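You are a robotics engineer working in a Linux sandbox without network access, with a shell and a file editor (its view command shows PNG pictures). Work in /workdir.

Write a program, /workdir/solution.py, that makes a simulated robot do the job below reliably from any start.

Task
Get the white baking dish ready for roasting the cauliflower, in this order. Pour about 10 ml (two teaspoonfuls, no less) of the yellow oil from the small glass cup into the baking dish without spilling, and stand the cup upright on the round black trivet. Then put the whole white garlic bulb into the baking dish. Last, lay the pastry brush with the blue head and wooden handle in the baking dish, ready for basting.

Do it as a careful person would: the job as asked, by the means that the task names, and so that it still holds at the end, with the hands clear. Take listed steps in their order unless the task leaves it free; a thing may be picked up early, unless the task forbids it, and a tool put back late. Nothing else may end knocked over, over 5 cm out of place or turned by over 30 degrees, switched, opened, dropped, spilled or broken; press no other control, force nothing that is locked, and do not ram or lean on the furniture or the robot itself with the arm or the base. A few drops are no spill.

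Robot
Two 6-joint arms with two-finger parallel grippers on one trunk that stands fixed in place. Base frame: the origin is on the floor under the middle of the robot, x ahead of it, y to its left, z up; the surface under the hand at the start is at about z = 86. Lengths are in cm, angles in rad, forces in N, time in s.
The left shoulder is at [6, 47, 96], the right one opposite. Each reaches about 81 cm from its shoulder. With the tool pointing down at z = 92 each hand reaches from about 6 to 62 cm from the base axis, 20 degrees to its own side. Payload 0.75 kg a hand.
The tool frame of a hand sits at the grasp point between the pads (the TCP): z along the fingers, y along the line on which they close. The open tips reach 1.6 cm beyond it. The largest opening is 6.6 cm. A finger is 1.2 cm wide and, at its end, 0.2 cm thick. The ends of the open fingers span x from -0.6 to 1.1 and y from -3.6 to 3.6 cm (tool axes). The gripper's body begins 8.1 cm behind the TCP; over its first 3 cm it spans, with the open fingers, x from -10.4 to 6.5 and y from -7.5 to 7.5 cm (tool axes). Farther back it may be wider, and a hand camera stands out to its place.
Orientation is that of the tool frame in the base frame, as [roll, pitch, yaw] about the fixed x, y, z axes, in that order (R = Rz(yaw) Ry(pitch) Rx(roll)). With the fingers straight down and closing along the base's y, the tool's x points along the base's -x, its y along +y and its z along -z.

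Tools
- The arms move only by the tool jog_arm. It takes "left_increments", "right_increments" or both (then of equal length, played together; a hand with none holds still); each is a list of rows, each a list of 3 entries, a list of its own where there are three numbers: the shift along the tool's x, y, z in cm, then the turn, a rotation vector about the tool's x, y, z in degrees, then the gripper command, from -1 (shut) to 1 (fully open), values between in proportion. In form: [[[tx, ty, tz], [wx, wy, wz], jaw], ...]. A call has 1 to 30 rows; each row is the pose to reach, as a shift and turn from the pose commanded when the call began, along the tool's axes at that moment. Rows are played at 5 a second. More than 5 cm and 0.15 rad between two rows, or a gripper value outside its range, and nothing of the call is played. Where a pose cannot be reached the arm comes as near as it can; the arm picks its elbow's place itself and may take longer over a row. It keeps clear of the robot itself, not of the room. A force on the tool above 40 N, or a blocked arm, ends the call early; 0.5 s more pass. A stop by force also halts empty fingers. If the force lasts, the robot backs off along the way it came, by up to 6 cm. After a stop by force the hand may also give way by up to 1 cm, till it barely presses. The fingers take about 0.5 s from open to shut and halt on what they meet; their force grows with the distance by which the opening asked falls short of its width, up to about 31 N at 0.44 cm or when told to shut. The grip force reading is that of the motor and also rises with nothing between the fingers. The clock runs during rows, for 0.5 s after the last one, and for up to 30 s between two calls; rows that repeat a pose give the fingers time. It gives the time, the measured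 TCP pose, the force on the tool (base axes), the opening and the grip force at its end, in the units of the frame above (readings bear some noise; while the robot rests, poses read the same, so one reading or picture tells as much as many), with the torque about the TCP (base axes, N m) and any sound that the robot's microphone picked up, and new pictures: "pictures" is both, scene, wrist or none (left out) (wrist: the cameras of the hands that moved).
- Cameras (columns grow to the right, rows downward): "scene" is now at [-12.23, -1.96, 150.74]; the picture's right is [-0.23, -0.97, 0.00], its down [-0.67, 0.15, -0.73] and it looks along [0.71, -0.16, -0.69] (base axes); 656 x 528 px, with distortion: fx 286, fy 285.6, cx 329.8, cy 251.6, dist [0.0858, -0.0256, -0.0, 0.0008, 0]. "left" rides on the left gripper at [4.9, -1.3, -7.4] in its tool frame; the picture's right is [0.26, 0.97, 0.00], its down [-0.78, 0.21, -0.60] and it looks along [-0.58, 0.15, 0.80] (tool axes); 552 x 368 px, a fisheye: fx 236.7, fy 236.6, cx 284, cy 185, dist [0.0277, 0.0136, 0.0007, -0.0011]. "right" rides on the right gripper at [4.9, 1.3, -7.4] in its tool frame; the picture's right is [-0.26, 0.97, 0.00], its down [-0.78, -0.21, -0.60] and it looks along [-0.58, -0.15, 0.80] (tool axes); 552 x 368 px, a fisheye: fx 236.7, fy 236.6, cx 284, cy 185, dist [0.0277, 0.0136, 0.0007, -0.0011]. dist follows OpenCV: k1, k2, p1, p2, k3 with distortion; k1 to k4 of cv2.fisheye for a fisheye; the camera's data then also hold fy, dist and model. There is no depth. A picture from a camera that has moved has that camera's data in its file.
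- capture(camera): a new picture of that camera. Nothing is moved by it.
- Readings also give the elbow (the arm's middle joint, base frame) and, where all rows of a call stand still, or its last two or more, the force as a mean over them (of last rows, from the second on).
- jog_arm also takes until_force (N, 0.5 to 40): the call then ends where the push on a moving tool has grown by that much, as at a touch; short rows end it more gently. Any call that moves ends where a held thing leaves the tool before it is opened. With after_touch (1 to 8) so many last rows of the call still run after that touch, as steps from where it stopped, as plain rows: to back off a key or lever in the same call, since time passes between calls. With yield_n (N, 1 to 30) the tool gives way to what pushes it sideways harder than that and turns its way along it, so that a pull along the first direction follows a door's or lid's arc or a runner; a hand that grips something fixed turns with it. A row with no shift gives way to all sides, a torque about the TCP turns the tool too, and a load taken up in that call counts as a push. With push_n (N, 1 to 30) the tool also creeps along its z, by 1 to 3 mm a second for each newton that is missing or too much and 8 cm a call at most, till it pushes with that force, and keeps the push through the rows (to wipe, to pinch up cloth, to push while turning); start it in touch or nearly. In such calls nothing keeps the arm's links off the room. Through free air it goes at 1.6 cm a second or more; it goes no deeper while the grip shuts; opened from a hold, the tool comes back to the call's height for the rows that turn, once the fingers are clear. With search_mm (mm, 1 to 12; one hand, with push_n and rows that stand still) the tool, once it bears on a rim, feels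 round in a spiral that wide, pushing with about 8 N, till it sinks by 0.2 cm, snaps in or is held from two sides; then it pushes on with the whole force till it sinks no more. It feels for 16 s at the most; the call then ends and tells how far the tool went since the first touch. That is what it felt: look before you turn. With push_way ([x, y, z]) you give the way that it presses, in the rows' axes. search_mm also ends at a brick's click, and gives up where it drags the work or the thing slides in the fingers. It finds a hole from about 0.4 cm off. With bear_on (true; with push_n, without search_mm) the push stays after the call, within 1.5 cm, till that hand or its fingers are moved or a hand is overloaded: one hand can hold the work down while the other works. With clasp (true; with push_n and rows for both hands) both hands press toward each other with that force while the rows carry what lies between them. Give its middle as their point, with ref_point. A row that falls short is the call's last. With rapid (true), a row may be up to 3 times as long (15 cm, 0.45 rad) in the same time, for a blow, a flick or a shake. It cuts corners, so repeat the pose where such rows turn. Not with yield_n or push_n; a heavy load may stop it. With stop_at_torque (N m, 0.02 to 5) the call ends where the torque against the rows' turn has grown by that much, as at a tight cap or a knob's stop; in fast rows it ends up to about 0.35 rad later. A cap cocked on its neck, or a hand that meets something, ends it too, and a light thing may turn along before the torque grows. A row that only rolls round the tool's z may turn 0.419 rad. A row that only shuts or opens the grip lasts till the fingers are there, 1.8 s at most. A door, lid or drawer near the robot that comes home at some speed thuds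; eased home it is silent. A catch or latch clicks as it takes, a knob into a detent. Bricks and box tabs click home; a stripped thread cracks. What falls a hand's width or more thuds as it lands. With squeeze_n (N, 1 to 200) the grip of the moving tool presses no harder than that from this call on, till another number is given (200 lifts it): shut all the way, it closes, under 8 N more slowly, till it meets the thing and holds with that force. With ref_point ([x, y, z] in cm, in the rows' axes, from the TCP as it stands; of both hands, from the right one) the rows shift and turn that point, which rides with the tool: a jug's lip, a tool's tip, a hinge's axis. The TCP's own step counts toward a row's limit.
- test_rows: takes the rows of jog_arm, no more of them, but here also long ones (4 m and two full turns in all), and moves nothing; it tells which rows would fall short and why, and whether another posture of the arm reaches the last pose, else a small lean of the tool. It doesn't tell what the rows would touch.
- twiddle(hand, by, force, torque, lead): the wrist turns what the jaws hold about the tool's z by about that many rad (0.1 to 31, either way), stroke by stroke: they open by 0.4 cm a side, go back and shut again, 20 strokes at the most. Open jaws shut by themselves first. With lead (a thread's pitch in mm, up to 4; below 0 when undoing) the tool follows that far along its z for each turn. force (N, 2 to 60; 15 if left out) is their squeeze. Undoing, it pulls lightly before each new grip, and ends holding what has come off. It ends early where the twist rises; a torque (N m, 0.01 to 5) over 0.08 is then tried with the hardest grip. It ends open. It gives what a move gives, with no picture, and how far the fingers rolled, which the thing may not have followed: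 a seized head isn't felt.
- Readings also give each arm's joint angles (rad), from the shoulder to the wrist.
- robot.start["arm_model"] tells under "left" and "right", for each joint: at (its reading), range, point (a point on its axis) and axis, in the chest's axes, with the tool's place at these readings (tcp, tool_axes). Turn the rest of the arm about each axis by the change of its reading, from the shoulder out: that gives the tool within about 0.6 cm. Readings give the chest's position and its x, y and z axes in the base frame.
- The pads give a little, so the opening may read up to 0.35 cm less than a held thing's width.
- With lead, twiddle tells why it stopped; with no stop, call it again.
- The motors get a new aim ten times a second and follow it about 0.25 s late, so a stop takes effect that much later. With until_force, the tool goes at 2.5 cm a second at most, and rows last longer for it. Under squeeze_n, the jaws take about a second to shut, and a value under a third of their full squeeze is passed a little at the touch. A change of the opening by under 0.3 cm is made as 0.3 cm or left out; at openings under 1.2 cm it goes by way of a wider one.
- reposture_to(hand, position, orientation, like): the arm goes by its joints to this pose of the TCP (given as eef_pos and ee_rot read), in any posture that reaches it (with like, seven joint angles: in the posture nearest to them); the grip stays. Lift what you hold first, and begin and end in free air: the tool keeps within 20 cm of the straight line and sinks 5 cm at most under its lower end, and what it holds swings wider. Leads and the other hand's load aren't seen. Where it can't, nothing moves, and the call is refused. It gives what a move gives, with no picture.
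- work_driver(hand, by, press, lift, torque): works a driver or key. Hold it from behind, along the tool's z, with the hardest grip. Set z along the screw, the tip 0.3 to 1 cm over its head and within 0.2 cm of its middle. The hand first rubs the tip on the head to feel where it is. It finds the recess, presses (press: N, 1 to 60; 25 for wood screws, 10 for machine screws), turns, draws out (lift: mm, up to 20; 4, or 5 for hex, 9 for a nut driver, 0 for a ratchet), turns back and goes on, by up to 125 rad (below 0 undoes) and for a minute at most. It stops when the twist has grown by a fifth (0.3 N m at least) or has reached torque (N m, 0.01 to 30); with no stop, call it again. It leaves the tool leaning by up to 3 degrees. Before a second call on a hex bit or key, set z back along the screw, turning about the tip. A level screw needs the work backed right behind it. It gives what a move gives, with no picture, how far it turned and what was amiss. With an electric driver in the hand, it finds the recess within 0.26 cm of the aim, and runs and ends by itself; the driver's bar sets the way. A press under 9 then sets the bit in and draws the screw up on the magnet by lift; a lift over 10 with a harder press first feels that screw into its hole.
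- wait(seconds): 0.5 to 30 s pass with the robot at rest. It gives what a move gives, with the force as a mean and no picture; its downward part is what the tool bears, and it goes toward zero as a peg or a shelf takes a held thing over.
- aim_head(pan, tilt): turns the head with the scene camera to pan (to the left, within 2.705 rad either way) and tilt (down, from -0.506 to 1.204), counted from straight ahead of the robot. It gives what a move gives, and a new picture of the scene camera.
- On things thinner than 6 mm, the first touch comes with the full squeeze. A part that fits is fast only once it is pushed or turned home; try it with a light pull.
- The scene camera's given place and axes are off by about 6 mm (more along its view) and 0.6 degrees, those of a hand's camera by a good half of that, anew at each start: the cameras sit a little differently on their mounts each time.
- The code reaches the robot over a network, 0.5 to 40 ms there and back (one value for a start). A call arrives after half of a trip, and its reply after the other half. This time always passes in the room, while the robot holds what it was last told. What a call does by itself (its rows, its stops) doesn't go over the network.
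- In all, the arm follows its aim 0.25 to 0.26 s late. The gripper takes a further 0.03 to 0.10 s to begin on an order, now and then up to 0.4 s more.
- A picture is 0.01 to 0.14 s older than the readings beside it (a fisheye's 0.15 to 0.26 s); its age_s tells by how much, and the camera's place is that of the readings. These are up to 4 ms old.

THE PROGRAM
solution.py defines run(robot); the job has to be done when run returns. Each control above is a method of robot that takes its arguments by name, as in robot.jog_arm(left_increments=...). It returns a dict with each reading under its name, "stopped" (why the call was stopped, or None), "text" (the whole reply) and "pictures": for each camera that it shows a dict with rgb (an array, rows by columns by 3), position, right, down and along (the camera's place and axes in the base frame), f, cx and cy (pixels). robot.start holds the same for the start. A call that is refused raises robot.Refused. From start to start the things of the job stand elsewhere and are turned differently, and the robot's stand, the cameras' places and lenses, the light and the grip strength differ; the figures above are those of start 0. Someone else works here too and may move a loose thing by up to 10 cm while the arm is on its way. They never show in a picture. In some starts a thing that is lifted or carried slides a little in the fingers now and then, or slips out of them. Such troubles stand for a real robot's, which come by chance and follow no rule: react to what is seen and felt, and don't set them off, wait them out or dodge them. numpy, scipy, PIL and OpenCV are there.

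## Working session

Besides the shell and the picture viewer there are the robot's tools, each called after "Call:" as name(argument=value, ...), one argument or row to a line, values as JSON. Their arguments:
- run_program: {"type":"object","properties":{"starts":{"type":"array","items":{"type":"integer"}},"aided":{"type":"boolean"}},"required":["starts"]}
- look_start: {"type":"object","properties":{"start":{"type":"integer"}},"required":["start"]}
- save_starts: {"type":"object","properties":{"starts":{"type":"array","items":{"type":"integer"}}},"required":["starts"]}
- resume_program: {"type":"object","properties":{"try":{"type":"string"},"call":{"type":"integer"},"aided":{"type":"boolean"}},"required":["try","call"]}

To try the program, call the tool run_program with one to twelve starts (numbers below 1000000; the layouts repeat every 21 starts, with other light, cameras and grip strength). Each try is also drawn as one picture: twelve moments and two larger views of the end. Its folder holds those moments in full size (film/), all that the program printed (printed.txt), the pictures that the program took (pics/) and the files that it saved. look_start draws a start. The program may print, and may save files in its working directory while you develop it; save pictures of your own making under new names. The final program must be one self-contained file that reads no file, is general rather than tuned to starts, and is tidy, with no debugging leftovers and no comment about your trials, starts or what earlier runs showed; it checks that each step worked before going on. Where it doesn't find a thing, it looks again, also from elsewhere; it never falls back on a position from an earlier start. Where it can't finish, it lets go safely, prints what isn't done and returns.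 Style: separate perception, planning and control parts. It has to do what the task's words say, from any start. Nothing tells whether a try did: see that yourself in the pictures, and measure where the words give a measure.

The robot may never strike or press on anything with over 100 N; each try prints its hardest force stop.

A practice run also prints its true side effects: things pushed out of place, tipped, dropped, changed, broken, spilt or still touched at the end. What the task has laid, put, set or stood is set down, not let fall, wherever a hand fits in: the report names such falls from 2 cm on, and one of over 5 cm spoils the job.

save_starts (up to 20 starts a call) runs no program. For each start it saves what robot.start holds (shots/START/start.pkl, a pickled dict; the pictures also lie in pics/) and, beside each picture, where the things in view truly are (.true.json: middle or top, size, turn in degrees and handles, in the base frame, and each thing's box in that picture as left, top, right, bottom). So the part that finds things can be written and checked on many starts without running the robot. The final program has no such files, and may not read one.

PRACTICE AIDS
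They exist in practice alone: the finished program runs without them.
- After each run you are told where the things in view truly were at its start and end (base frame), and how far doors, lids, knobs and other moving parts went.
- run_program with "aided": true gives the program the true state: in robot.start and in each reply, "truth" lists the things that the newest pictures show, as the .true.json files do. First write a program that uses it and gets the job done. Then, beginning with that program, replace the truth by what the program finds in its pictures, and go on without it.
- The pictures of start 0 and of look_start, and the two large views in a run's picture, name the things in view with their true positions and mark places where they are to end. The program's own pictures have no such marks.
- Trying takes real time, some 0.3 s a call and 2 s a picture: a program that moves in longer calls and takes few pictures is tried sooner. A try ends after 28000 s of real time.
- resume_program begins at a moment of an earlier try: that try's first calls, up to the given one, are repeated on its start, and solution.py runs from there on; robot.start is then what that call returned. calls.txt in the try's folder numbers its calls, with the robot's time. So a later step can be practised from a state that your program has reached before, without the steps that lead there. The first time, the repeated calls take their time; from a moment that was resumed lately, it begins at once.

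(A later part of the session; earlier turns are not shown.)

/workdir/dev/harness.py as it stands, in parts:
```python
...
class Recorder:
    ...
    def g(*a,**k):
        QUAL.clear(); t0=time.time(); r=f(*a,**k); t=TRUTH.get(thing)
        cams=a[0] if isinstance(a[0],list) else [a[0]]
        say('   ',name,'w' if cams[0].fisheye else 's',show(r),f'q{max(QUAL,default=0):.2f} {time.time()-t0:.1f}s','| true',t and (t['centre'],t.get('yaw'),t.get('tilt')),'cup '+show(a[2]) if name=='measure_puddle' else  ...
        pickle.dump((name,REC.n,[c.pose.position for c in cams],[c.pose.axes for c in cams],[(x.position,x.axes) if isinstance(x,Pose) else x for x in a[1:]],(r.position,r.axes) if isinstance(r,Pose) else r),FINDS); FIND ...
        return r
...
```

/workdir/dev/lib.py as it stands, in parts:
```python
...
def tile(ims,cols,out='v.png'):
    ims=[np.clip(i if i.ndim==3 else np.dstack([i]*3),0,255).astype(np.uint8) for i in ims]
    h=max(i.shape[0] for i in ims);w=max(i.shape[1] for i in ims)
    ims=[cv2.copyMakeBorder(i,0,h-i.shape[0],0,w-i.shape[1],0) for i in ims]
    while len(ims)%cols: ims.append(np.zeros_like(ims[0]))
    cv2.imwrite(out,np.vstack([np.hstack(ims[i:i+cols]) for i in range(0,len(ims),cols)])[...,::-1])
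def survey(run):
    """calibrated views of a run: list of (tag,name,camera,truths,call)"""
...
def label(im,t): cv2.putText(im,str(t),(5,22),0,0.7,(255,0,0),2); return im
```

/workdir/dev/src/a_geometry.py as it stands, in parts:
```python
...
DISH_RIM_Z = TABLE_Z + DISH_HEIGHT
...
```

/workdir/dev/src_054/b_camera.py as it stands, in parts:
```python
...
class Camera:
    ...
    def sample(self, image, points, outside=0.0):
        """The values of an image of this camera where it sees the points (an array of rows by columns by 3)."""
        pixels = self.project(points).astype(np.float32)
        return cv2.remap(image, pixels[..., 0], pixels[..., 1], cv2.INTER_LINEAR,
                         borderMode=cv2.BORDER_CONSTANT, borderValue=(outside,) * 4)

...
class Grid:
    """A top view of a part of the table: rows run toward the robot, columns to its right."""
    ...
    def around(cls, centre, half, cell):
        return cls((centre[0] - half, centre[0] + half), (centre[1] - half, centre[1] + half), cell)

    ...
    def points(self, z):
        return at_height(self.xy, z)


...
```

Call:
run_program(
  starts=[23,24,26,27,29,31,32,34,35,37,38,41],
  aided=true,
)

```text
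start 23: the program ran to its end; ended at 239 s after 126 calls; force stops 0; side effects: baking dish was pushed out of place; picture: runs/059_start23/film.png
truly, at the start (base frame, cm): glass oil cup middle [73.3, -22.0, 88.2], turned -168.0 degrees; baking dish middle [33.3, -1.5, 88.7], turned -101.0 degrees; trivet middle [39.5, -45.3, 86.9], turned -45.0 degrees; garlic bulb middle [37.6, -23.1, 88.6], turned -83.0 degrees; pastry brush middle [39.5, 22.9, 86.6], turned -163.0 degrees; hot plate dial middle [59.4, 55.5, 89.2], turned to -0.0 degrees (shut 0.0, open -240.0); seasoning dish middle [58.2, -21.8, 87.2], turned -91.0 degrees; steel pot middle [73.5, 58.5, 99.9], turned -90.0 degrees; pepper dish middle [58.8, -9.8, 87.2], turned -90.0 degrees; hot plate middle [73.4, 58.5, 89.7], turned -90.0 degrees; salt dish middle [59.0, 1.0, 87.2], turned -91.0 degrees
truly, at the end (base frame, cm): glass oil cup middle [73.3, -22.0, 88.2], turned -168.0 degrees; baking dish middle [39.6, -1.5, 88.7], turned -101.0 degrees; trivet middle [39.5, -45.3, 86.9], turned -45.0 degrees; garlic bulb middle [35.1, -6.6, 89.2], turned -70.0 degrees; pastry brush middle [43.9, -3.3, 87.2], turned -101.0 degrees; hot plate dial middle [59.4, 55.5, 89.2], turned to -0.0 degrees (shut 0.0, open -240.0); teaspoon middle [57.5, -58.0, 86.7], turned -86.0 degrees; steel pot middle [73.5, 58.5, 99.9], turned -90.0 degrees; whisk middle [68.0, -71.5, 88.3], turned 2.0 degrees
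truly, parts that move: hot plate dial turns from 0 (shut) to -240 (open) degrees: -0 at the start, -0 to -0 on the way, -0 at the end
shifted right 4.4
True
shifted left 9.8
True

start 24: the program ran to its end; ended at 226 s after 127 calls; force stops 0; side effects: none; picture: runs/059_start24/film.png
truly, at the start (base frame, cm): glass oil cup middle [73.1, -24.3, 88.2], turned -148.0 degrees; baking dish middle [37.9, -0.7, 88.7], turned -86.0 degrees; trivet middle [54.7, -42.9, 86.9], turned -177.0 degrees; garlic bulb middle [38.2, -35.4, 88.6], turned 175.0 degrees; pastry brush middle [46.8, 27.6, 86.6], turned -155.0 degrees; hot plate dial middle [59.4, 50.5, 89.2], turned to -0.0 degrees (shut 0.0, open -240.0); steel pot middle [73.5, 53.5, 99.9], turned -90.0 degrees; hot plate middle [73.4, 53.5, 89.7], turned -90.0 degrees; teaspoon middle [57.5, -63.0, 86.7], turned -86.0 degrees
truly, at the end (base frame, cm): glass oil cup middle [73.1, -24.3, 88.2], turned -148.0 degrees; baking dish middle [37.9, -0.7, 88.7], turned -86.0 degrees; trivet middle [54.7, -42.9, 86.9], turned -177.0 degrees; garlic bulb middle [41.3, -6.7, 89.2], turned -121.0 degrees; pastry brush middle [33.3, -1.3, 87.2], turned -87.0 degrees; hot plate dial middle [59.4, 50.5, 89.2], turned to -0.0 degrees (shut 0.0, open -240.0); teaspoon middle [57.5, -63.0, 86.7], turned -86.0 degrees; steel pot middle [73.5, 53.5, 99.9], turned -90.0 degrees
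truly, parts that move: hot plate dial turns from 0 (shut) to -240 (open) degrees: -0 at the start, -0 to -0 on the way, -0 at the end
shifted right 16.2
True
shifted left 10.6
True

start 26: the program ran to its end; ended at 254 s after 138 calls; force stops 0; side effects: none; picture: runs/059_start26/film.png
truly, at the start (base frame, cm): glass oil cup middle [74.3, -26.7, 88.2], turned -59.0 degrees; baking dish middle [37.1, -2.6, 88.7], turned 113.0 degrees; trivet middle [52.2, -40.7, 86.9], turned 179.0 degrees; garlic bulb middle [38.7, -27.6, 88.6], turned 3.0 degrees; pastry brush middle [43.2, 28.6, 86.6], turned 128.0 degrees; hot plate dial middle [59.4, 50.5, 89.2], turned to -0.0 degrees (shut 0.0, open -240.0); seasoning dish middle [58.2, -26.8, 87.2], turned -91.0 degrees; steel pot middle [73.5, 53.5, 99.9], turned -90.0 degrees; pepper dish middle [58.8, -14.8, 87.2], turned -90.0 degrees; hot plate middle [73.4, 53.5, 89.7], turned -90.0 degrees; salt dish middle [59.0, -4.0, 87.2], turned -91.0 degrees
truly, at the end (base frame, cm): glass oil cup middle [74.3, -26.7, 88.2], turned -59.0 degrees; baking dish middle [36.0, -2.8, 88.7], turned 115.0 degrees; trivet middle [52.2, -40.7, 86.9], turned 179.0 degrees; garlic bulb middle [35.2, -9.6, 89.2], turned 46.0 degrees; pastry brush middle [44.5, 13.9, 86.6], turned 130.0 degrees; salt dish middle [59.0, -4.0, 87.2], turned -91.0 degrees; pepper dish middle [58.8, -14.8, 87.2], turned -90.0 degrees; cauliflower middle [77.6, 15.5, 91.2], turned -90.0 degrees; parmesan bowl middle [79.0, 0.7, 88.2], turned -90.0 degrees; teaspoon middle [57.5, -63.0, 86.7], turned -86.0 degrees; butter bowl middle [78.0, -11.9, 88.1], turned -90.0 degrees; butter pat middle [78.2, -13.5, 87.6];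 butter pat middle [80.4, -11.1, 88.2]; seasoning dish middle [58.2, -26.8, 87.2], turned -91.0 degrees; hot plate dial middle [59.4, 50.5, 89.2], turned to -0.0 degrees (shut 0.0, open -240.0)
truly, parts that move: hot plate dial turns from 0 (shut) to -240 (open) degrees: -0 at the start, -0 to -0 on the way, -0 at the end
shifted right 8.0
True
shifted left 15.2
Setback: the brush is no longer where it was.
Setback: the brush is no longer where it was.
Setback: the brush is no longer where it was.
Setback: the brush is no longer where it was.
Setback: the brush is no longer where it was.
False

start 27: the program ran to its end; ended at 241 s after 136 calls; force stops 0; side effects: none; picture: runs/059_start27/film.png
truly, at the start (base frame, cm): glass oil cup middle [77.2, -23.5, 88.2], turned 100.0 degrees; baking dish middle [35.4, -1.2, 88.7], turned 0.0 degrees; trivet middle [32.6, -44.8, 86.9], turned 13.0 degrees; garlic bulb middle [32.0, -21.3, 88.6], turned -163.0 degrees; pastry brush middle [30.7, 30.9, 86.6], turned 6.0 degrees; salt dish middle [59.0, 1.0, 87.2], turned -91.0 degrees; pepper dish middle [58.8, -9.8, 87.2], turned -90.0 degrees; teaspoon middle [57.5, -58.0, 86.7], turned -86.0 degrees
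truly, at the end (base frame, cm): glass oil cup middle [77.2, -23.5, 88.2], turned 100.0 degrees; baking dish middle [35.4, -1.4, 88.7], turned 0.0 degrees; trivet middle [32.6, -44.8, 86.9], turned 13.0 degrees; garlic bulb middle [29.2, -4.3, 89.2], turned -140.0 degrees; pastry brush middle [34.2, 3.3, 87.2], turned 0.0 degrees; hot plate dial middle [59.4, 55.5, 89.2], turned to -0.0 degrees (shut 0.0, open -240.0); teaspoon middle [57.5, -58.0, 86.7], turned -86.0 degrees; steel pot middle [73.5, 58.5, 99.9], turned -90.0 degrees; whisk middle [68.0, -71.5, 88.3], turned 2.0 degrees
truly, parts that move: hot plate dial turns from 0 (shut) to -240 (open) degrees: -0 at the start, -0 to -0 on the way, -0 at the end
shifted right 7.0
True
Setback: the brush is no longer where it was.
shifted left 8.0
True

start 29: the program ran to its end; ended at 218 s after 118 calls; force stops 0; side effects: none; picture: runs/059_start29/film.png
truly, at the start (base frame, cm): glass oil cup middle [72.7, -23.3, 88.2], turned -14.0 degrees; baking dish middle [34.9, -8.9, 88.7], turned 174.0 degrees; trivet middle [41.8, -47.2, 86.9], turned -14.0 degrees; garlic bulb middle [33.6, -28.2, 88.6], turned 72.0 degrees; pastry brush middle [43.1, 18.0, 86.6], turned 161.0 degrees; hot plate dial middle [59.4, 50.5, 89.2], turned to -0.0 degrees (shut 0.0, open -240.0); seasoning dish middle [58.2, -26.9, 87.2], turned -91.0 degrees; steel pot middle [73.5, 53.5, 99.9], turned -90.0 degrees; pepper dish middle [58.8, -14.8, 87.2], turned -90.0 degrees; hot plate middle [73.4, 53.5, 89.7], turned -90.0 degrees; teaspoon middle [57.5, -63.0, 86.7], turned -86.0 degrees
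truly, at the end (base frame, cm): glass oil cup middle [72.7, -23.3, 88.2], turned -14.0 degrees; baking dish middle [35.0, -8.8, 88.7], turned 174.0 degrees; trivet middle [41.8, -47.2, 86.9], turned -14.0 degrees; garlic bulb middle [29.1, -11.8, 89.2], turned 102.0 degrees; pastry brush middle [35.6, -4.4, 87.2], turned 174.0 degrees; hot plate dial middle [59.4, 50.5, 89.2], turned to -0.0 degrees (shut 0.0, open -240.0); teaspoon middle [57.5, -63.0, 86.7], turned -86.0 degrees; steel pot middle [73.5, 53.5, 99.9], turned -90.0 degrees
truly, parts that move: hot plate dial turns from 0 (shut) to -240 (open) degrees: -0 at the start, -0 to -0 on the way, -0 at the end
shifted right 6.2
True
shifted left 13.2
True

start 31: the program ran to its end; ended at 239 s after 132 calls; force stops 0; side effects: none; picture: runs/059_start31/film.png
truly, at the start (base frame, cm): glass oil cup middle [68.8, -24.1, 88.2], turned 179.0 degrees; baking dish middle [34.5, 4.5, 88.7], turned -2.0 degrees; trivet middle [42.1, -39.1, 86.9], turned 171.0 degrees; garlic bulb middle [30.7, -15.1, 88.6], turned -101.0 degrees; pastry brush middle [40.2, 30.0, 86.6], turned 159.0 degrees; salt dish middle [59.0, 1.0, 87.2], turned -91.0 degrees; pepper dish middle [58.8, -9.8, 87.2], turned -90.0 degrees; teaspoon middle [57.5, -58.0, 86.7], turned -86.0 degrees
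truly, at the end (base frame, cm): glass oil cup middle [68.8, -24.1, 88.2], turned 179.0 degrees; baking dish middle [34.5, 4.4, 88.7], turned -2.0 degrees; trivet middle [42.1, -39.1, 86.9], turned 171.0 degrees; garlic bulb middle [28.4, 0.7, 89.2], turned -99.0 degrees; pastry brush middle [34.8, 8.3, 87.2], turned -2.0 degrees; hot plate dial middle [59.4, 55.5, 89.2], turned to -0.0 degrees (shut 0.0, open -240.0); teaspoon middle [57.5, -58.0, 86.7], turned -86.0 degrees; steel pot middle [73.5, 58.5, 99.9], turned -90.0 degrees; whisk middle [68.0, -71.5, 88.3], turned 2.0 degrees
truly, parts that move: hot plate dial turns from 0 (shut) to -240 (open) degrees: -0 at the start, -0 to -0 on the way, -0 at the end
shifted right 5.6
True
Setback: the brush is no longer where it was.
shifted left 14.8
True

start 32: the program ran to its end; ended at 336 s after 145 calls; force stops 3, the hardest at 48 N; side effects: none; picture: runs/059_start32/film.png
truly, at the start (base frame, cm): glass oil cup middle [68.4, -10.6, 88.2], turned -23.0 degrees; baking dish middle [40.8, 11.9, 88.7], turned -89.0 degrees; trivet middle [38.9, -30.5, 86.9], turned -87.0 degrees; garlic bulb middle [30.7, -11.4, 88.6], turned 26.0 degrees; pastry brush middle [36.7, 36.1, 86.6], turned 2.0 degrees; salt dish middle [59.0, 11.0, 87.2], turned -91.0 degrees; pepper dish middle [58.8, 0.2, 87.2], turned -90.0 degrees; teaspoon middle [57.5, -48.0, 86.7], turned -86.0 degrees
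truly, at the end (base frame, cm): glass oil cup middle [68.4, -10.6, 88.2], turned -23.0 degrees; baking dish middle [41.1, 12.5, 88.7], turned -88.0 degrees; trivet middle [38.9, -30.5, 86.9], turned -87.0 degrees; garlic bulb middle [38.0, 7.2, 89.2], turned 2.0 degrees; pastry brush middle [44.7, 12.3, 87.2], turned 92.0 degrees; teaspoon middle [57.5, -48.0, 86.7], turned -86.0 degrees; hot plate dial middle [59.4, 65.5, 89.2], turned to -0.0 degrees (shut 0.0, open -240.0); whisk middle [68.0, -61.5, 88.3], turned 2.0 degrees
truly, parts that move: hot plate dial turns from 0 (shut) to -240 (open) degrees: -0 at the start, -0 to -0 on the way, -0 at the end
shifted right 8.8
Setback: the right hand missed its grip.
True
Setback: the brush is no longer where it was.
shifted left 14.2
True

start 34: the program ran to its end; ended at 227 s after 122 calls; force stops 0; side effects: none; picture: runs/059_start34/film.png
truly, at the start (base frame, cm): glass oil cup middle [74.8, -22.3, 88.2], turned 58.0 degrees; baking dish middle [38.0, -1.0, 88.7], turned -90.0 degrees; trivet middle [38.8, -41.4, 86.9], turned 154.0 degrees; garlic bulb middle [38.0, -24.3, 88.6], turned 14.0 degrees; pastry brush middle [48.7, 21.8, 86.6], turned 166.0 degrees; seasoning dish middle [58.2, -21.8, 87.2], turned -91.0 degrees; salt dish middle [59.0, 1.0, 87.2], turned -91.0 degrees; pepper dish middle [58.8, -9.8, 87.2], turned -90.0 degrees
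truly, at the end (base frame, cm): glass oil cup middle [74.8, -22.3, 88.2], turned 58.0 degrees; baking dish middle [38.1, -0.3, 88.7], turned -89.0 degrees; trivet middle [38.8, -41.4, 86.9], turned 154.0 degrees; garlic bulb middle [41.7, -6.1, 89.2], turned 44.0 degrees; pastry brush middle [33.8, -0.6, 87.2], turned -90.0 degrees; hot plate dial middle [59.4, 55.5, 89.2], turned to -0.0 degrees (shut 0.0, open -240.0); teaspoon middle [57.5, -58.0, 86.7], turned -86.0 degrees; steel pot middle [73.5, 58.5, 99.9], turned -90.0 degrees; whisk middle [68.0, -71.5, 88.3], turned 2.0 degrees
truly, parts that move: hot plate dial turns from 0 (shut) to -240 (open) degrees: -0 at the start, -0 to -0 on the way, -0 at the end
shifted right 5.6
True
shifted left 5.8
True

start 35: the program ran to its end; ended at 236 s after 130 calls; force stops 0; side effects: none; picture: runs/059_start35/film.png
truly, at the start (base frame, cm): glass oil cup middle [79.3, -28.6, 88.2], turned 169.0 degrees; baking dish middle [43.0, -6.0, 88.7], turned -90.0 degrees; trivet middle [55.8, -42.8, 86.9], turned 82.0 degrees; garlic bulb middle [34.0, -36.9, 88.6], turned -95.0 degrees; pastry brush middle [37.1, 20.7, 86.6], turned -38.0 degrees; hot plate dial middle [64.4, 50.5, 89.2], turned to -0.0 degrees (shut 0.0, open -240.0)
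truly, at the end (base frame, cm): glass oil cup middle [79.3, -28.6, 88.2], turned 169.0 degrees; baking dish middle [43.1, -6.1, 88.7], turned -91.0 degrees; trivet middle [55.8, -42.8, 86.9], turned 82.0 degrees; garlic bulb middle [46.7, -11.5, 89.2], turned -61.0 degrees; pastry brush middle [39.2, -5.9, 87.2], turned -92.0 degrees; hot plate dial middle [64.4, 50.5, 89.2], turned to -0.0 degrees (shut 0.0, open -240.0); teaspoon middle [62.5, -63.0, 86.7], turned -86.0 degrees
truly, parts that move: hot plate dial turns from 0 (shut) to -240 (open) degrees: -0 at the start, -0 to -0 on the way, -0 at the end
shifted right 15.6
True
Setback: the brush is no longer where it was.
shifted left 16.2
True

start 37: the program ran to its end; ended at 248 s after 132 calls; force stops 0; side effects: none; picture: runs/059_start37/film.png
truly, at the start (base frame, cm): glass oil cup middle [69.1, -18.2, 88.2], turned -83.0 degrees; baking dish middle [37.0, 3.0, 88.7], turned -83.0 degrees; trivet middle [31.5, -34.7, 86.9], turned -12.0 degrees; garlic bulb middle [32.3, -18.6, 88.6], turned -110.0 degrees; pastry brush middle [35.1, 34.5, 86.6], turned 74.0 degrees; seasoning dish middle [58.2, -16.9, 87.2], turned -91.0 degrees; salt dish middle [59.0, 6.0, 87.2], turned -91.0 degrees; pepper dish middle [58.8, -4.8, 87.2], turned -90.0 degrees
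truly, at the end (base frame, cm): glass oil cup middle [69.1, -18.2, 88.2], turned -83.0 degrees; baking dish middle [37.0, 3.0, 88.7], turned -83.0 degrees; trivet middle [31.5, -34.7, 86.9], turned -12.0 degrees; garlic bulb middle [34.3, -3.1, 89.2], turned -111.0 degrees; pastry brush middle [41.1, 3.6, 87.2], turned 95.0 degrees; hot plate dial middle [59.4, 60.5, 89.2], turned to -0.0 degrees (shut 0.0, open -240.0); teaspoon middle [57.5, -53.0, 86.7], turned -86.0 degrees; whisk middle [68.0, -66.5, 88.3], turned 2.0 degrees; steel pot middle [73.5, 63.5, 99.9], turned -90.0 degrees
truly, parts that move: hot plate dial turns from 0 (shut) to -240 (open) degrees: -0 at the start, -0 to -0 on the way, -0 at the end
shifted right 4.2
True
Setback: the brush is no longer where it was.
shifted left 5.0
True

start 38: the program ran to its end; ended at 231 s after 128 calls; force stops 0; side effects: none; picture: runs/059_start38/film.png
truly, at the start (base frame, cm): glass oil cup middle [69.6, -21.9, 88.2], turned 53.0 degrees; baking dish middle [36.2, 0.2, 88.7], turned -106.0 degrees; trivet middle [32.3, -42.0, 86.9], turned -128.0 degrees; garlic bulb middle [42.5, -23.4, 88.6], turned -31.0 degrees; pastry brush middle [37.6, 25.2, 86.6], turned -176.0 degrees; seasoning dish middle [58.2, -21.8, 87.2], turned -91.0 degrees; pepper dish middle [58.8, -9.8, 87.2], turned -90.0 degrees; salt dish middle [59.0, 1.0, 87.2], turned -91.0 degrees
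truly, at the end (base frame, cm): glass oil cup middle [69.6, -21.9, 88.2], turned 53.0 degrees; baking dish middle [36.2, 0.1, 88.7], turned -107.0 degrees; trivet middle [32.3, -42.0, 86.9], turned -128.0 degrees; garlic bulb middle [37.3, -6.8, 89.2], turned -12.0 degrees; pastry brush middle [31.5, 1.6, 87.2], turned -107.0 degrees; hot plate dial middle [59.4, 55.5, 89.2], turned to -0.0 degrees (shut 0.0, open -240.0); teaspoon middle [57.5, -58.0, 86.7], turned -86.0 degrees; steel pot middle [73.5, 58.5, 99.9], turned -90.0 degrees; whisk middle [68.0, -71.5, 88.3], turned 2.0 degrees
truly, parts that move: hot plate dial turns from 0 (shut) to -240 (open) degrees: -0 at the start, -0 to -0 on the way, -0 at the end
shifted right 6.2
True
shifted left 5.6
True

start 41: the program ran to its end; ended at 217 s after 123 calls; force stops 0; side effects: none; picture: runs/059_start41/film.png
truly, at the start (base frame, cm): glass oil cup middle [67.1, -15.8, 88.2], turned 178.0 degrees; baking dish middle [36.3, 2.3, 88.7], turned -167.0 degrees; trivet middle [48.9, -36.4, 86.9], turned 173.0 degrees; garlic bulb middle [30.0, -20.8, 88.6], turned -27.0 degrees; pastry brush middle [48.2, 24.9, 86.6], turned -8.0 degrees; salt dish middle [59.0, 1.0, 87.2], turned -91.0 degrees; pepper dish middle [58.8, -9.8, 87.2], turned -90.0 degrees; teaspoon middle [57.5, -58.0, 86.7], turned -86.0 degrees
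truly, at the end (base frame, cm): glass oil cup middle [67.1, -15.8, 88.2], turned 178.0 degrees; baking dish middle [36.3, 2.4, 88.7], turned -168.0 degrees; trivet middle [48.9, -36.4, 86.9], turned 173.0 degrees; garlic bulb middle [31.3, -1.8, 89.2], turned -14.0 degrees; pastry brush middle [34.7, 6.8, 87.2], turned 11.0 degrees; hot plate dial middle [59.4, 55.5, 89.2], turned to -0.0 degrees (shut 0.0, open -240.0); teaspoon middle [57.5, -58.0, 86.7], turned -86.0 degrees; steel pot middle [73.5, 58.5, 99.9], turned -90.0 degrees; whisk middle [68.0, -71.5, 88.3], turned 2.0 degrees
truly, parts that move: hot plate dial turns from 0 (shut) to -240 (open) degrees: -0 at the start, -0 to -0 on the way, -0 at the end
shifted right 8.4
True
shifted left 6.8
True
```

```bash
cd /workdir/runs; echo 23; awk '/NORMAL/{n++} n>=1' 059_start23/log.txt | cut -c1-135 | grep -E "find_dish|find_garlic |find_brush w|misfit|take|NORMAL|droop|^#" | sed -n 1,26p; echo 26;  awk '/NORMAL/{n++} n>=2' 059_start26/log.txt | cut -c1-135 | head -12; echo 32; awk '/NORMAL/{n++} n==1' 059_start32/log.txt | cut -c1-170 | head -34
```

```text
23
NORMAL
    find_dish s [33.35 -2.01 86.  ] yaw 79 tilt 0.0 q0.25 0.2s | true ([33.3, -1.5, 88.7], -101.0, 0) 
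#57 t107.1 r [ 37.  -19.5 101. ] err [ 0.   0.1 -0. ] [ 0. -0. -1.] q [1.5 0.  1.5 0. ] w 6.6 
    find_garlic w [ 37.4  -19.25  86.  ] yaw 0 tilt 0.0 q0.67 0.0s | true ([37.1, -18.9, 88.6], -40.0, 0) 
#59 t110.1 r [ 37.4 -19.3  94.4] err [0.  0.2 0.3] [ 0. -0.  0.] q [ 1.6  0.   1.3 -0.8] w 6.6 
    find_garlic w [ 37.4 -19.2  86. ] yaw 0 tilt 0.0 q0.73 0.0s | true ([37.1, -18.9, 88.6], -40.0, 0) 
#61 t112.1 r [ 37.4 -19.2  91.9] err [ 0.   0.1 -0. ] [-0. -0.  0.] q [ 1.7 -0.   1.2 -0.8] w 6.6 
    find_garlic w [ 37.4 -19.2  86. ] yaw 0 tilt 0.0 q0.74 0.0s | true ([37.1, -18.9, 88.6], -40.0, 0) 
#63 t114.4 r [ 37.4 -19.2  88.4] err [-0.   0.1  0.2] [-0. -0.  0.] q [ 1.7 -0.   1.1 -0.8] w 6.6 
    take 5.41 19.2
#65 t119.3 r [ 35.5 -22.6  89. ] err [-0.1  0.3 -0. ] [0. 0. 0.] q [ 1.9  0.   1.  -0.8] w 5.41 
#66 t122.0 r [ 35.3 -22.3  96.4] err [-0.1 -0.  -0. ] [-0.  0.  0.] q [ 1.7 -0.   1.3 -0.8] w 5.41 
#67 t124.7 r [35.6 -8.4 96.7] err [ 0.2 -0.2  0.2] [-0. -0. -0.] q [ 1.2 -0.   1.5  0. ] w 5.41 
    dish_misfit s 0.69 q0.22 0.4s | true ([40.4, 5.2, 88.7], -100.0, 0) 
#69 t126.4 r [35.8 -8.5 96.4] err [ 0.2 -0.1  0. ] [-1. -1.  0.] q [ 1.2 -0.   1.5  0. ] w 5.41 
#70 t129.2 r [ 35.2 -22.3  96.4] err [-0.3  0.  -0.3] [ 0. -0. -0.] q [ 1.8 -0.   1.3 -0.8] w 5.41 
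    find_dish s [40.7   4.71 86.  ] yaw 80 tilt 0.0 q0.27 0.3s | true ([40.4, 5.2, 88.7], -100.0, 0) 
#72 t133.7 r [36.4 -0.4 96.7] err [0.2 0.  0.3] [ 0. -1.  0.] q [ 0.6 -0.   1.7 -0. ] w 5.41 
    dish_misfit s 0.00 q0.20 0.9s | true ([40.4, 5.2, 88.7], -100.0, 0) 
#74 t136.7 r [36.4 -0.4 90.7] err [-0.1 -0.1 -0.1] [-0.  0. -0.] q [ 0.8 -0.   1.5  0. ] w 5.41 
    dish_misfit s 0.00 q0.10 0.4s | true ([40.4, 5.2, 88.7], -100.0, 0) 
#76 t138.9 r [36.4 -0.4 89.3] err [0.  0.1 0.3] [ 0. -0.  0.] q [ 0.9 -0.   1.5 -0. ] w 5.41 
#78 t143.4 r [36.4 -0.3 98. ] err [0.  0.1 0. ] [-0.  0.  0.] q [ 0.5 -0.   1.8 -0. ] w 6.6 
#79 t148.3 r [ 32.3 -56.6 112. ] err [-0.1 -0.1 -0.4] [ 1.  0. -0.] q [ 1.6  0.   1.8 -0. ] w 6.6 
    find_dish s [40.74  4.62 86.  ] yaw 80 tilt 0.0 q0.25 0.2s | true ([40.4, 5.2, 88.7], -100.0, 0) 
    find_dish s [40.74  4.62 86.  ] yaw 80 tilt 0.0 q0.25 0.2s | true ([40.4, 5.2, 88.7], -100.0, 0) 
26
NORMAL
    find_dish s [35.83 -3.27 86.  ] yaw 114 tilt 0.0 q0.33 0.3s | true ([36.0, -2.8, 88.7], 115.0, 0) 
    find_brush s [44.66 13.77 86.  ] yaw 130 tilt 0.0 q0.56 0.1s | true ([44.5, 13.9, 86.6], 130.0, 0) 
#102 t189.3 l [48.2  9.7 99.9] err [-0.7 -0.5 -0.4] [-0.  1. -1.] q [ 1.3  0.1  0.9 -0.2] w 3.78 
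#103 t191.2 l [48.2  9.7 93.9] err [-0.1 -0.3 -0.2] [-0.  0. -0.] q [ 1.5  0.1  0.7 -0.2] w 3.78 
    find_brush w None q0.29 0.1s | true ([44.5, 13.9, 86.6], 130.0, 0) 
#105 t193.7 l [48.   9.4 99.7] err [0.1 0.  0.1] [0. 0. 0.] q [ 1.3  0.1  0.9 -0.2] w 3.78 
    find_brush w None q0.22 0.1s | true ([44.5, 13.9, 86.6], 130.0, 0) 
PRINT Setback: the brush is no longer where it was.
#107 t197.7 l [ 33.9  49.4 112. ] err [ 0.2 -0.2  0. ] [-1. -1. -0.] q [ 1.6  0.   1.7 -0. ] w 3.78 
    find_dish s [35.83 -3.32 86.  ] yaw 114 tilt 0.0 q0.32 0.3s | true ([36.0, -2.8, 88.7], 115.0, 0) 
    find_brush s [44.66 13.77 86.  ] yaw 130 tilt 0.0 q0.56 0.1s | true ([44.5, 13.9, 86.6], 130.0, 0) 
32
NORMAL
    find_dish s [40.5  11.39 86.  ] yaw 90 tilt 0.0 q0.27 0.3s | true ([40.8, 11.9, 88.7], -89.0, 0) 
#57 t133.5 r [ 31.2  -8.6 101. ] err [ 0.1  0.  -0.1] [-0. -0. -0.] q [ 1.5 -0.   1.2  0. ] w 6.56 
    find_garlic w [34.3  -4.25 86.  ] yaw 0 tilt 0.0 q0.71 0.0s | true ([35.0, -3.6, 88.6], 48.0, 0) 
#59 t156.9 r [34.3 -4.3 94.4] err [0.2 0.  0.1] [ 0. -0.  0.] q [ 1.5  0.2  1.  -0.7] w 6.56 
    find_garlic w [34.5  -4.15 86.  ] yaw 0 tilt 0.0 q0.75 0.0s | true ([35.0, -3.6, 88.6], 48.0, 0) 
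#61 t158.9 r [34.5 -4.2 91.9] err [ 0.1 -0.1  0.9] [ 1. -0. -0.] q [ 1.5  0.2  0.9 -0.7] w 6.46 
#62 t160.2 r [34.5 -4.2 91.9] err [ 0.1 -0.   0.9] [ 1. -0. -0.] q [ 1.5  0.2  0.9 -0.7] w 6.46 
#63 t161.6 r [34.5 -4.2 91.9] err [ 0.1 -0.1  0.8] [ 1. -0. -0.] q [ 1.5  0.2  0.9 -0.7] w 6.46 
    find_garlic w [34.5  -4.05 86.  ] yaw 0 tilt 0.0 q0.75 0.0s | true ([35.0, -3.6, 88.6], 48.0, 0) 
STOPPED 65 stopped in row 7 (right hand): the force on the tool passed its limit at 48 N (the readings are from after the stop); the commanded pose is now the measured on
#65 t163.5 r [34.5 -4.1 88.4] err [0.7 0.4 4.3] [ 3. -2. -0.] q [ 1.5  0.3  0.9 -0.7] w 6.56 stopped in row 7 (right hand): the force on the tool passed its limit at 48 N
STOPPED 66 stopped in row 10 (right hand): the force on the tool passed its limit at 43 N (the readings are from after the stop); the commanded pose is now the measured o
#66 t165.8 r [34.5 -4.1 88.4] err [0.9 0.6 4.3] [ 4. -3. -0.] q [ 1.5  0.3  0.9 -0.8] w 6.53 stopped in row 10 (right hand): the force on the tool passed its limit at 43 
STOPPED 67 stopped in row 11 (right hand): the force on the tool passed its limit at 40 N (the readings are from after the stop); the commanded pose is now the measured o
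#67 t168.4 r [34.5 -4.1 88.4] err [1.1 0.7 4.3] [ 5. -3. -0.] q [ 1.5  0.3  0.8 -0.8] w 6.56 stopped in row 11 (right hand): the force on the tool passed its limit at 40 
#68 t171.2 r [34.5 -4.1 88.4] err [1.1 0.7 4.2] [ 5. -3. -0.] q [ 1.5  0.3  0.8 -0.8] w 6.56 
#69 t172.9 r [34.5 -4.1 88.4] err [1.1 0.7 4.2] [ 4. -4.  0.] q [ 1.5  0.3  0.8 -0.8] w 6.59 
    take 4.8 17.6
PRINT Setback: the right hand missed its grip.
#72 t181.5 r [33.9 -4.1 99. ] err [-0.6  0.2  0.8] [ 0. -0.  0.] q [ 1.3  0.2  1.2 -0.6] w 6.59 
#73 t186.0 r [ 32.3 -56.6 112. ] err [-0.2  0.1 -0.9] [2. 2. 0.] q [ 1.7  0.   1.8 -0. ] w 6.59 
    find_dish s [40.78 12.56 86.  ] yaw 91 tilt 0.0 q0.28 0.2s | true ([41.1, 12.9, 88.7], -87.0, 0) 
#76 t190.7 r [ 31.1  -8.5 101. ] err [ 0.3  0.1 -0.7] [-1. -0. -1.] q [ 1.5 -0.   1.2  0. ] w 6.59 
    find_garlic w [33.8 -5.  86. ] yaw 0 tilt 0.0 q0.62 0.0s | true ([34.4, -4.5, 88.6], 30.0, 0) 
#78 t220.2 r [33.8 -5.  94.4] err [-0.9  0.5 -0.5] [-0.  0.  1.] q [ 1.7  0.4  0.8 -0.9] w 6.59 
#79 t221.5 r [33.8 -5.  94.4] err [-0.3  0.3  0.9] [ 1.  0. -0.] q [ 1.7  0.4  0.8 -0.9] w 6.59 
    find_garlic w [33.95 -5.05 86.  ] yaw 0 tilt 0.0 q0.68 0.0s | true ([34.4, -4.5, 88.6], 30.0, 0) 
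#81 t223.5 r [33.9 -5.1 91.9] err [ 0.  -0.  -0.2] [0. 0. 0.] q [ 1.7  0.5  0.7 -0.9] w 6.59 
    find_garlic w [34.  -5.3 86. ] yaw 0 tilt 0.0 q0.78 0.0s | true ([34.4, -4.5, 88.6], 30.0, 0) 
#83 t225.9 r [34.  -5.3 88.4] err [-0.1  0.1 -0.1] [0. 0. 0.] q [ 1.8  0.5  0.6 -1. ] w 6.59 
    take 5.5 19.7
#85 t230.2 r [32.8 -7.  88.6] err [-0.1  0.   0.1] [ 0. -0.  0.] q [ 1.8  0.6  0.6 -1.1] w 5.5 
#86 t232.9 r [32.8 -7.  96.1] err [-0.  -0.3 -0.2] [-0. -1.  0.] q [ 1.7  0.4  0.8 -0.9] w 5.5 
```

```bash
cd /workdir/dev; grep -E "find_dish|NORMAL|take" ../runs/059_start23/log.txt | tail -7 | cut -c1-130; cat > t2.py <<'E'
from lib import *
S={v[4]:v for v in survey('059_start26')}
ims=[label(S[n][2].rgb.copy(),n) for n in (104,106)]
ims.append(cv2.resize(S[101][2].rgb[170:354,170:446],None,fx=2,fy=2))
S=survey('059_start32'); 
for v in S:
    if v[4] in (58,60,77):
        c=v[2]; g=Grid.around((40.5,0),12,0.065); im=c.sample(c.rgb,g.points(DISH_RIM_Z-0.2)); 
        for k in range(-10,11,2):
            j=int((g.corner[1]-k)/g.cell); cv2.line(im,(j,0),(j,10),(255,0,0)); i=int((g.corner[0]-40.5-k)/g.cell); cv2.line(im,(0,i),(10,i),(255,0,0))
        ims.append(im)
tile(ims,3)
E
python t2.py
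```

```text
    find_dish s [40.74  4.62 86.  ] yaw 80 tilt 0.0 q0.25 0.2s | true ([40.4, 5.2, 88.7], -100.0, 0) 
    find_dish s [40.74  4.62 86.  ] yaw 80 tilt 0.0 q0.25 0.2s | true ([40.4, 5.2, 88.7], -100.0, 0) 
    take 1.6 32.1
NORMAL
    find_dish s [40.02 -1.94 86.  ] yaw 78 tilt 0.0 q0.23 0.3s | true ([39.6, -1.5, 88.7], -101.0, 0) 
    take 1.63 31.5
    find_dish s [39.98 -1.71 86.  ] yaw 79 tilt 0.0 q0.19 0.3s | true ([39.6, -1.5, 88.7], -101.0, 0) 
```

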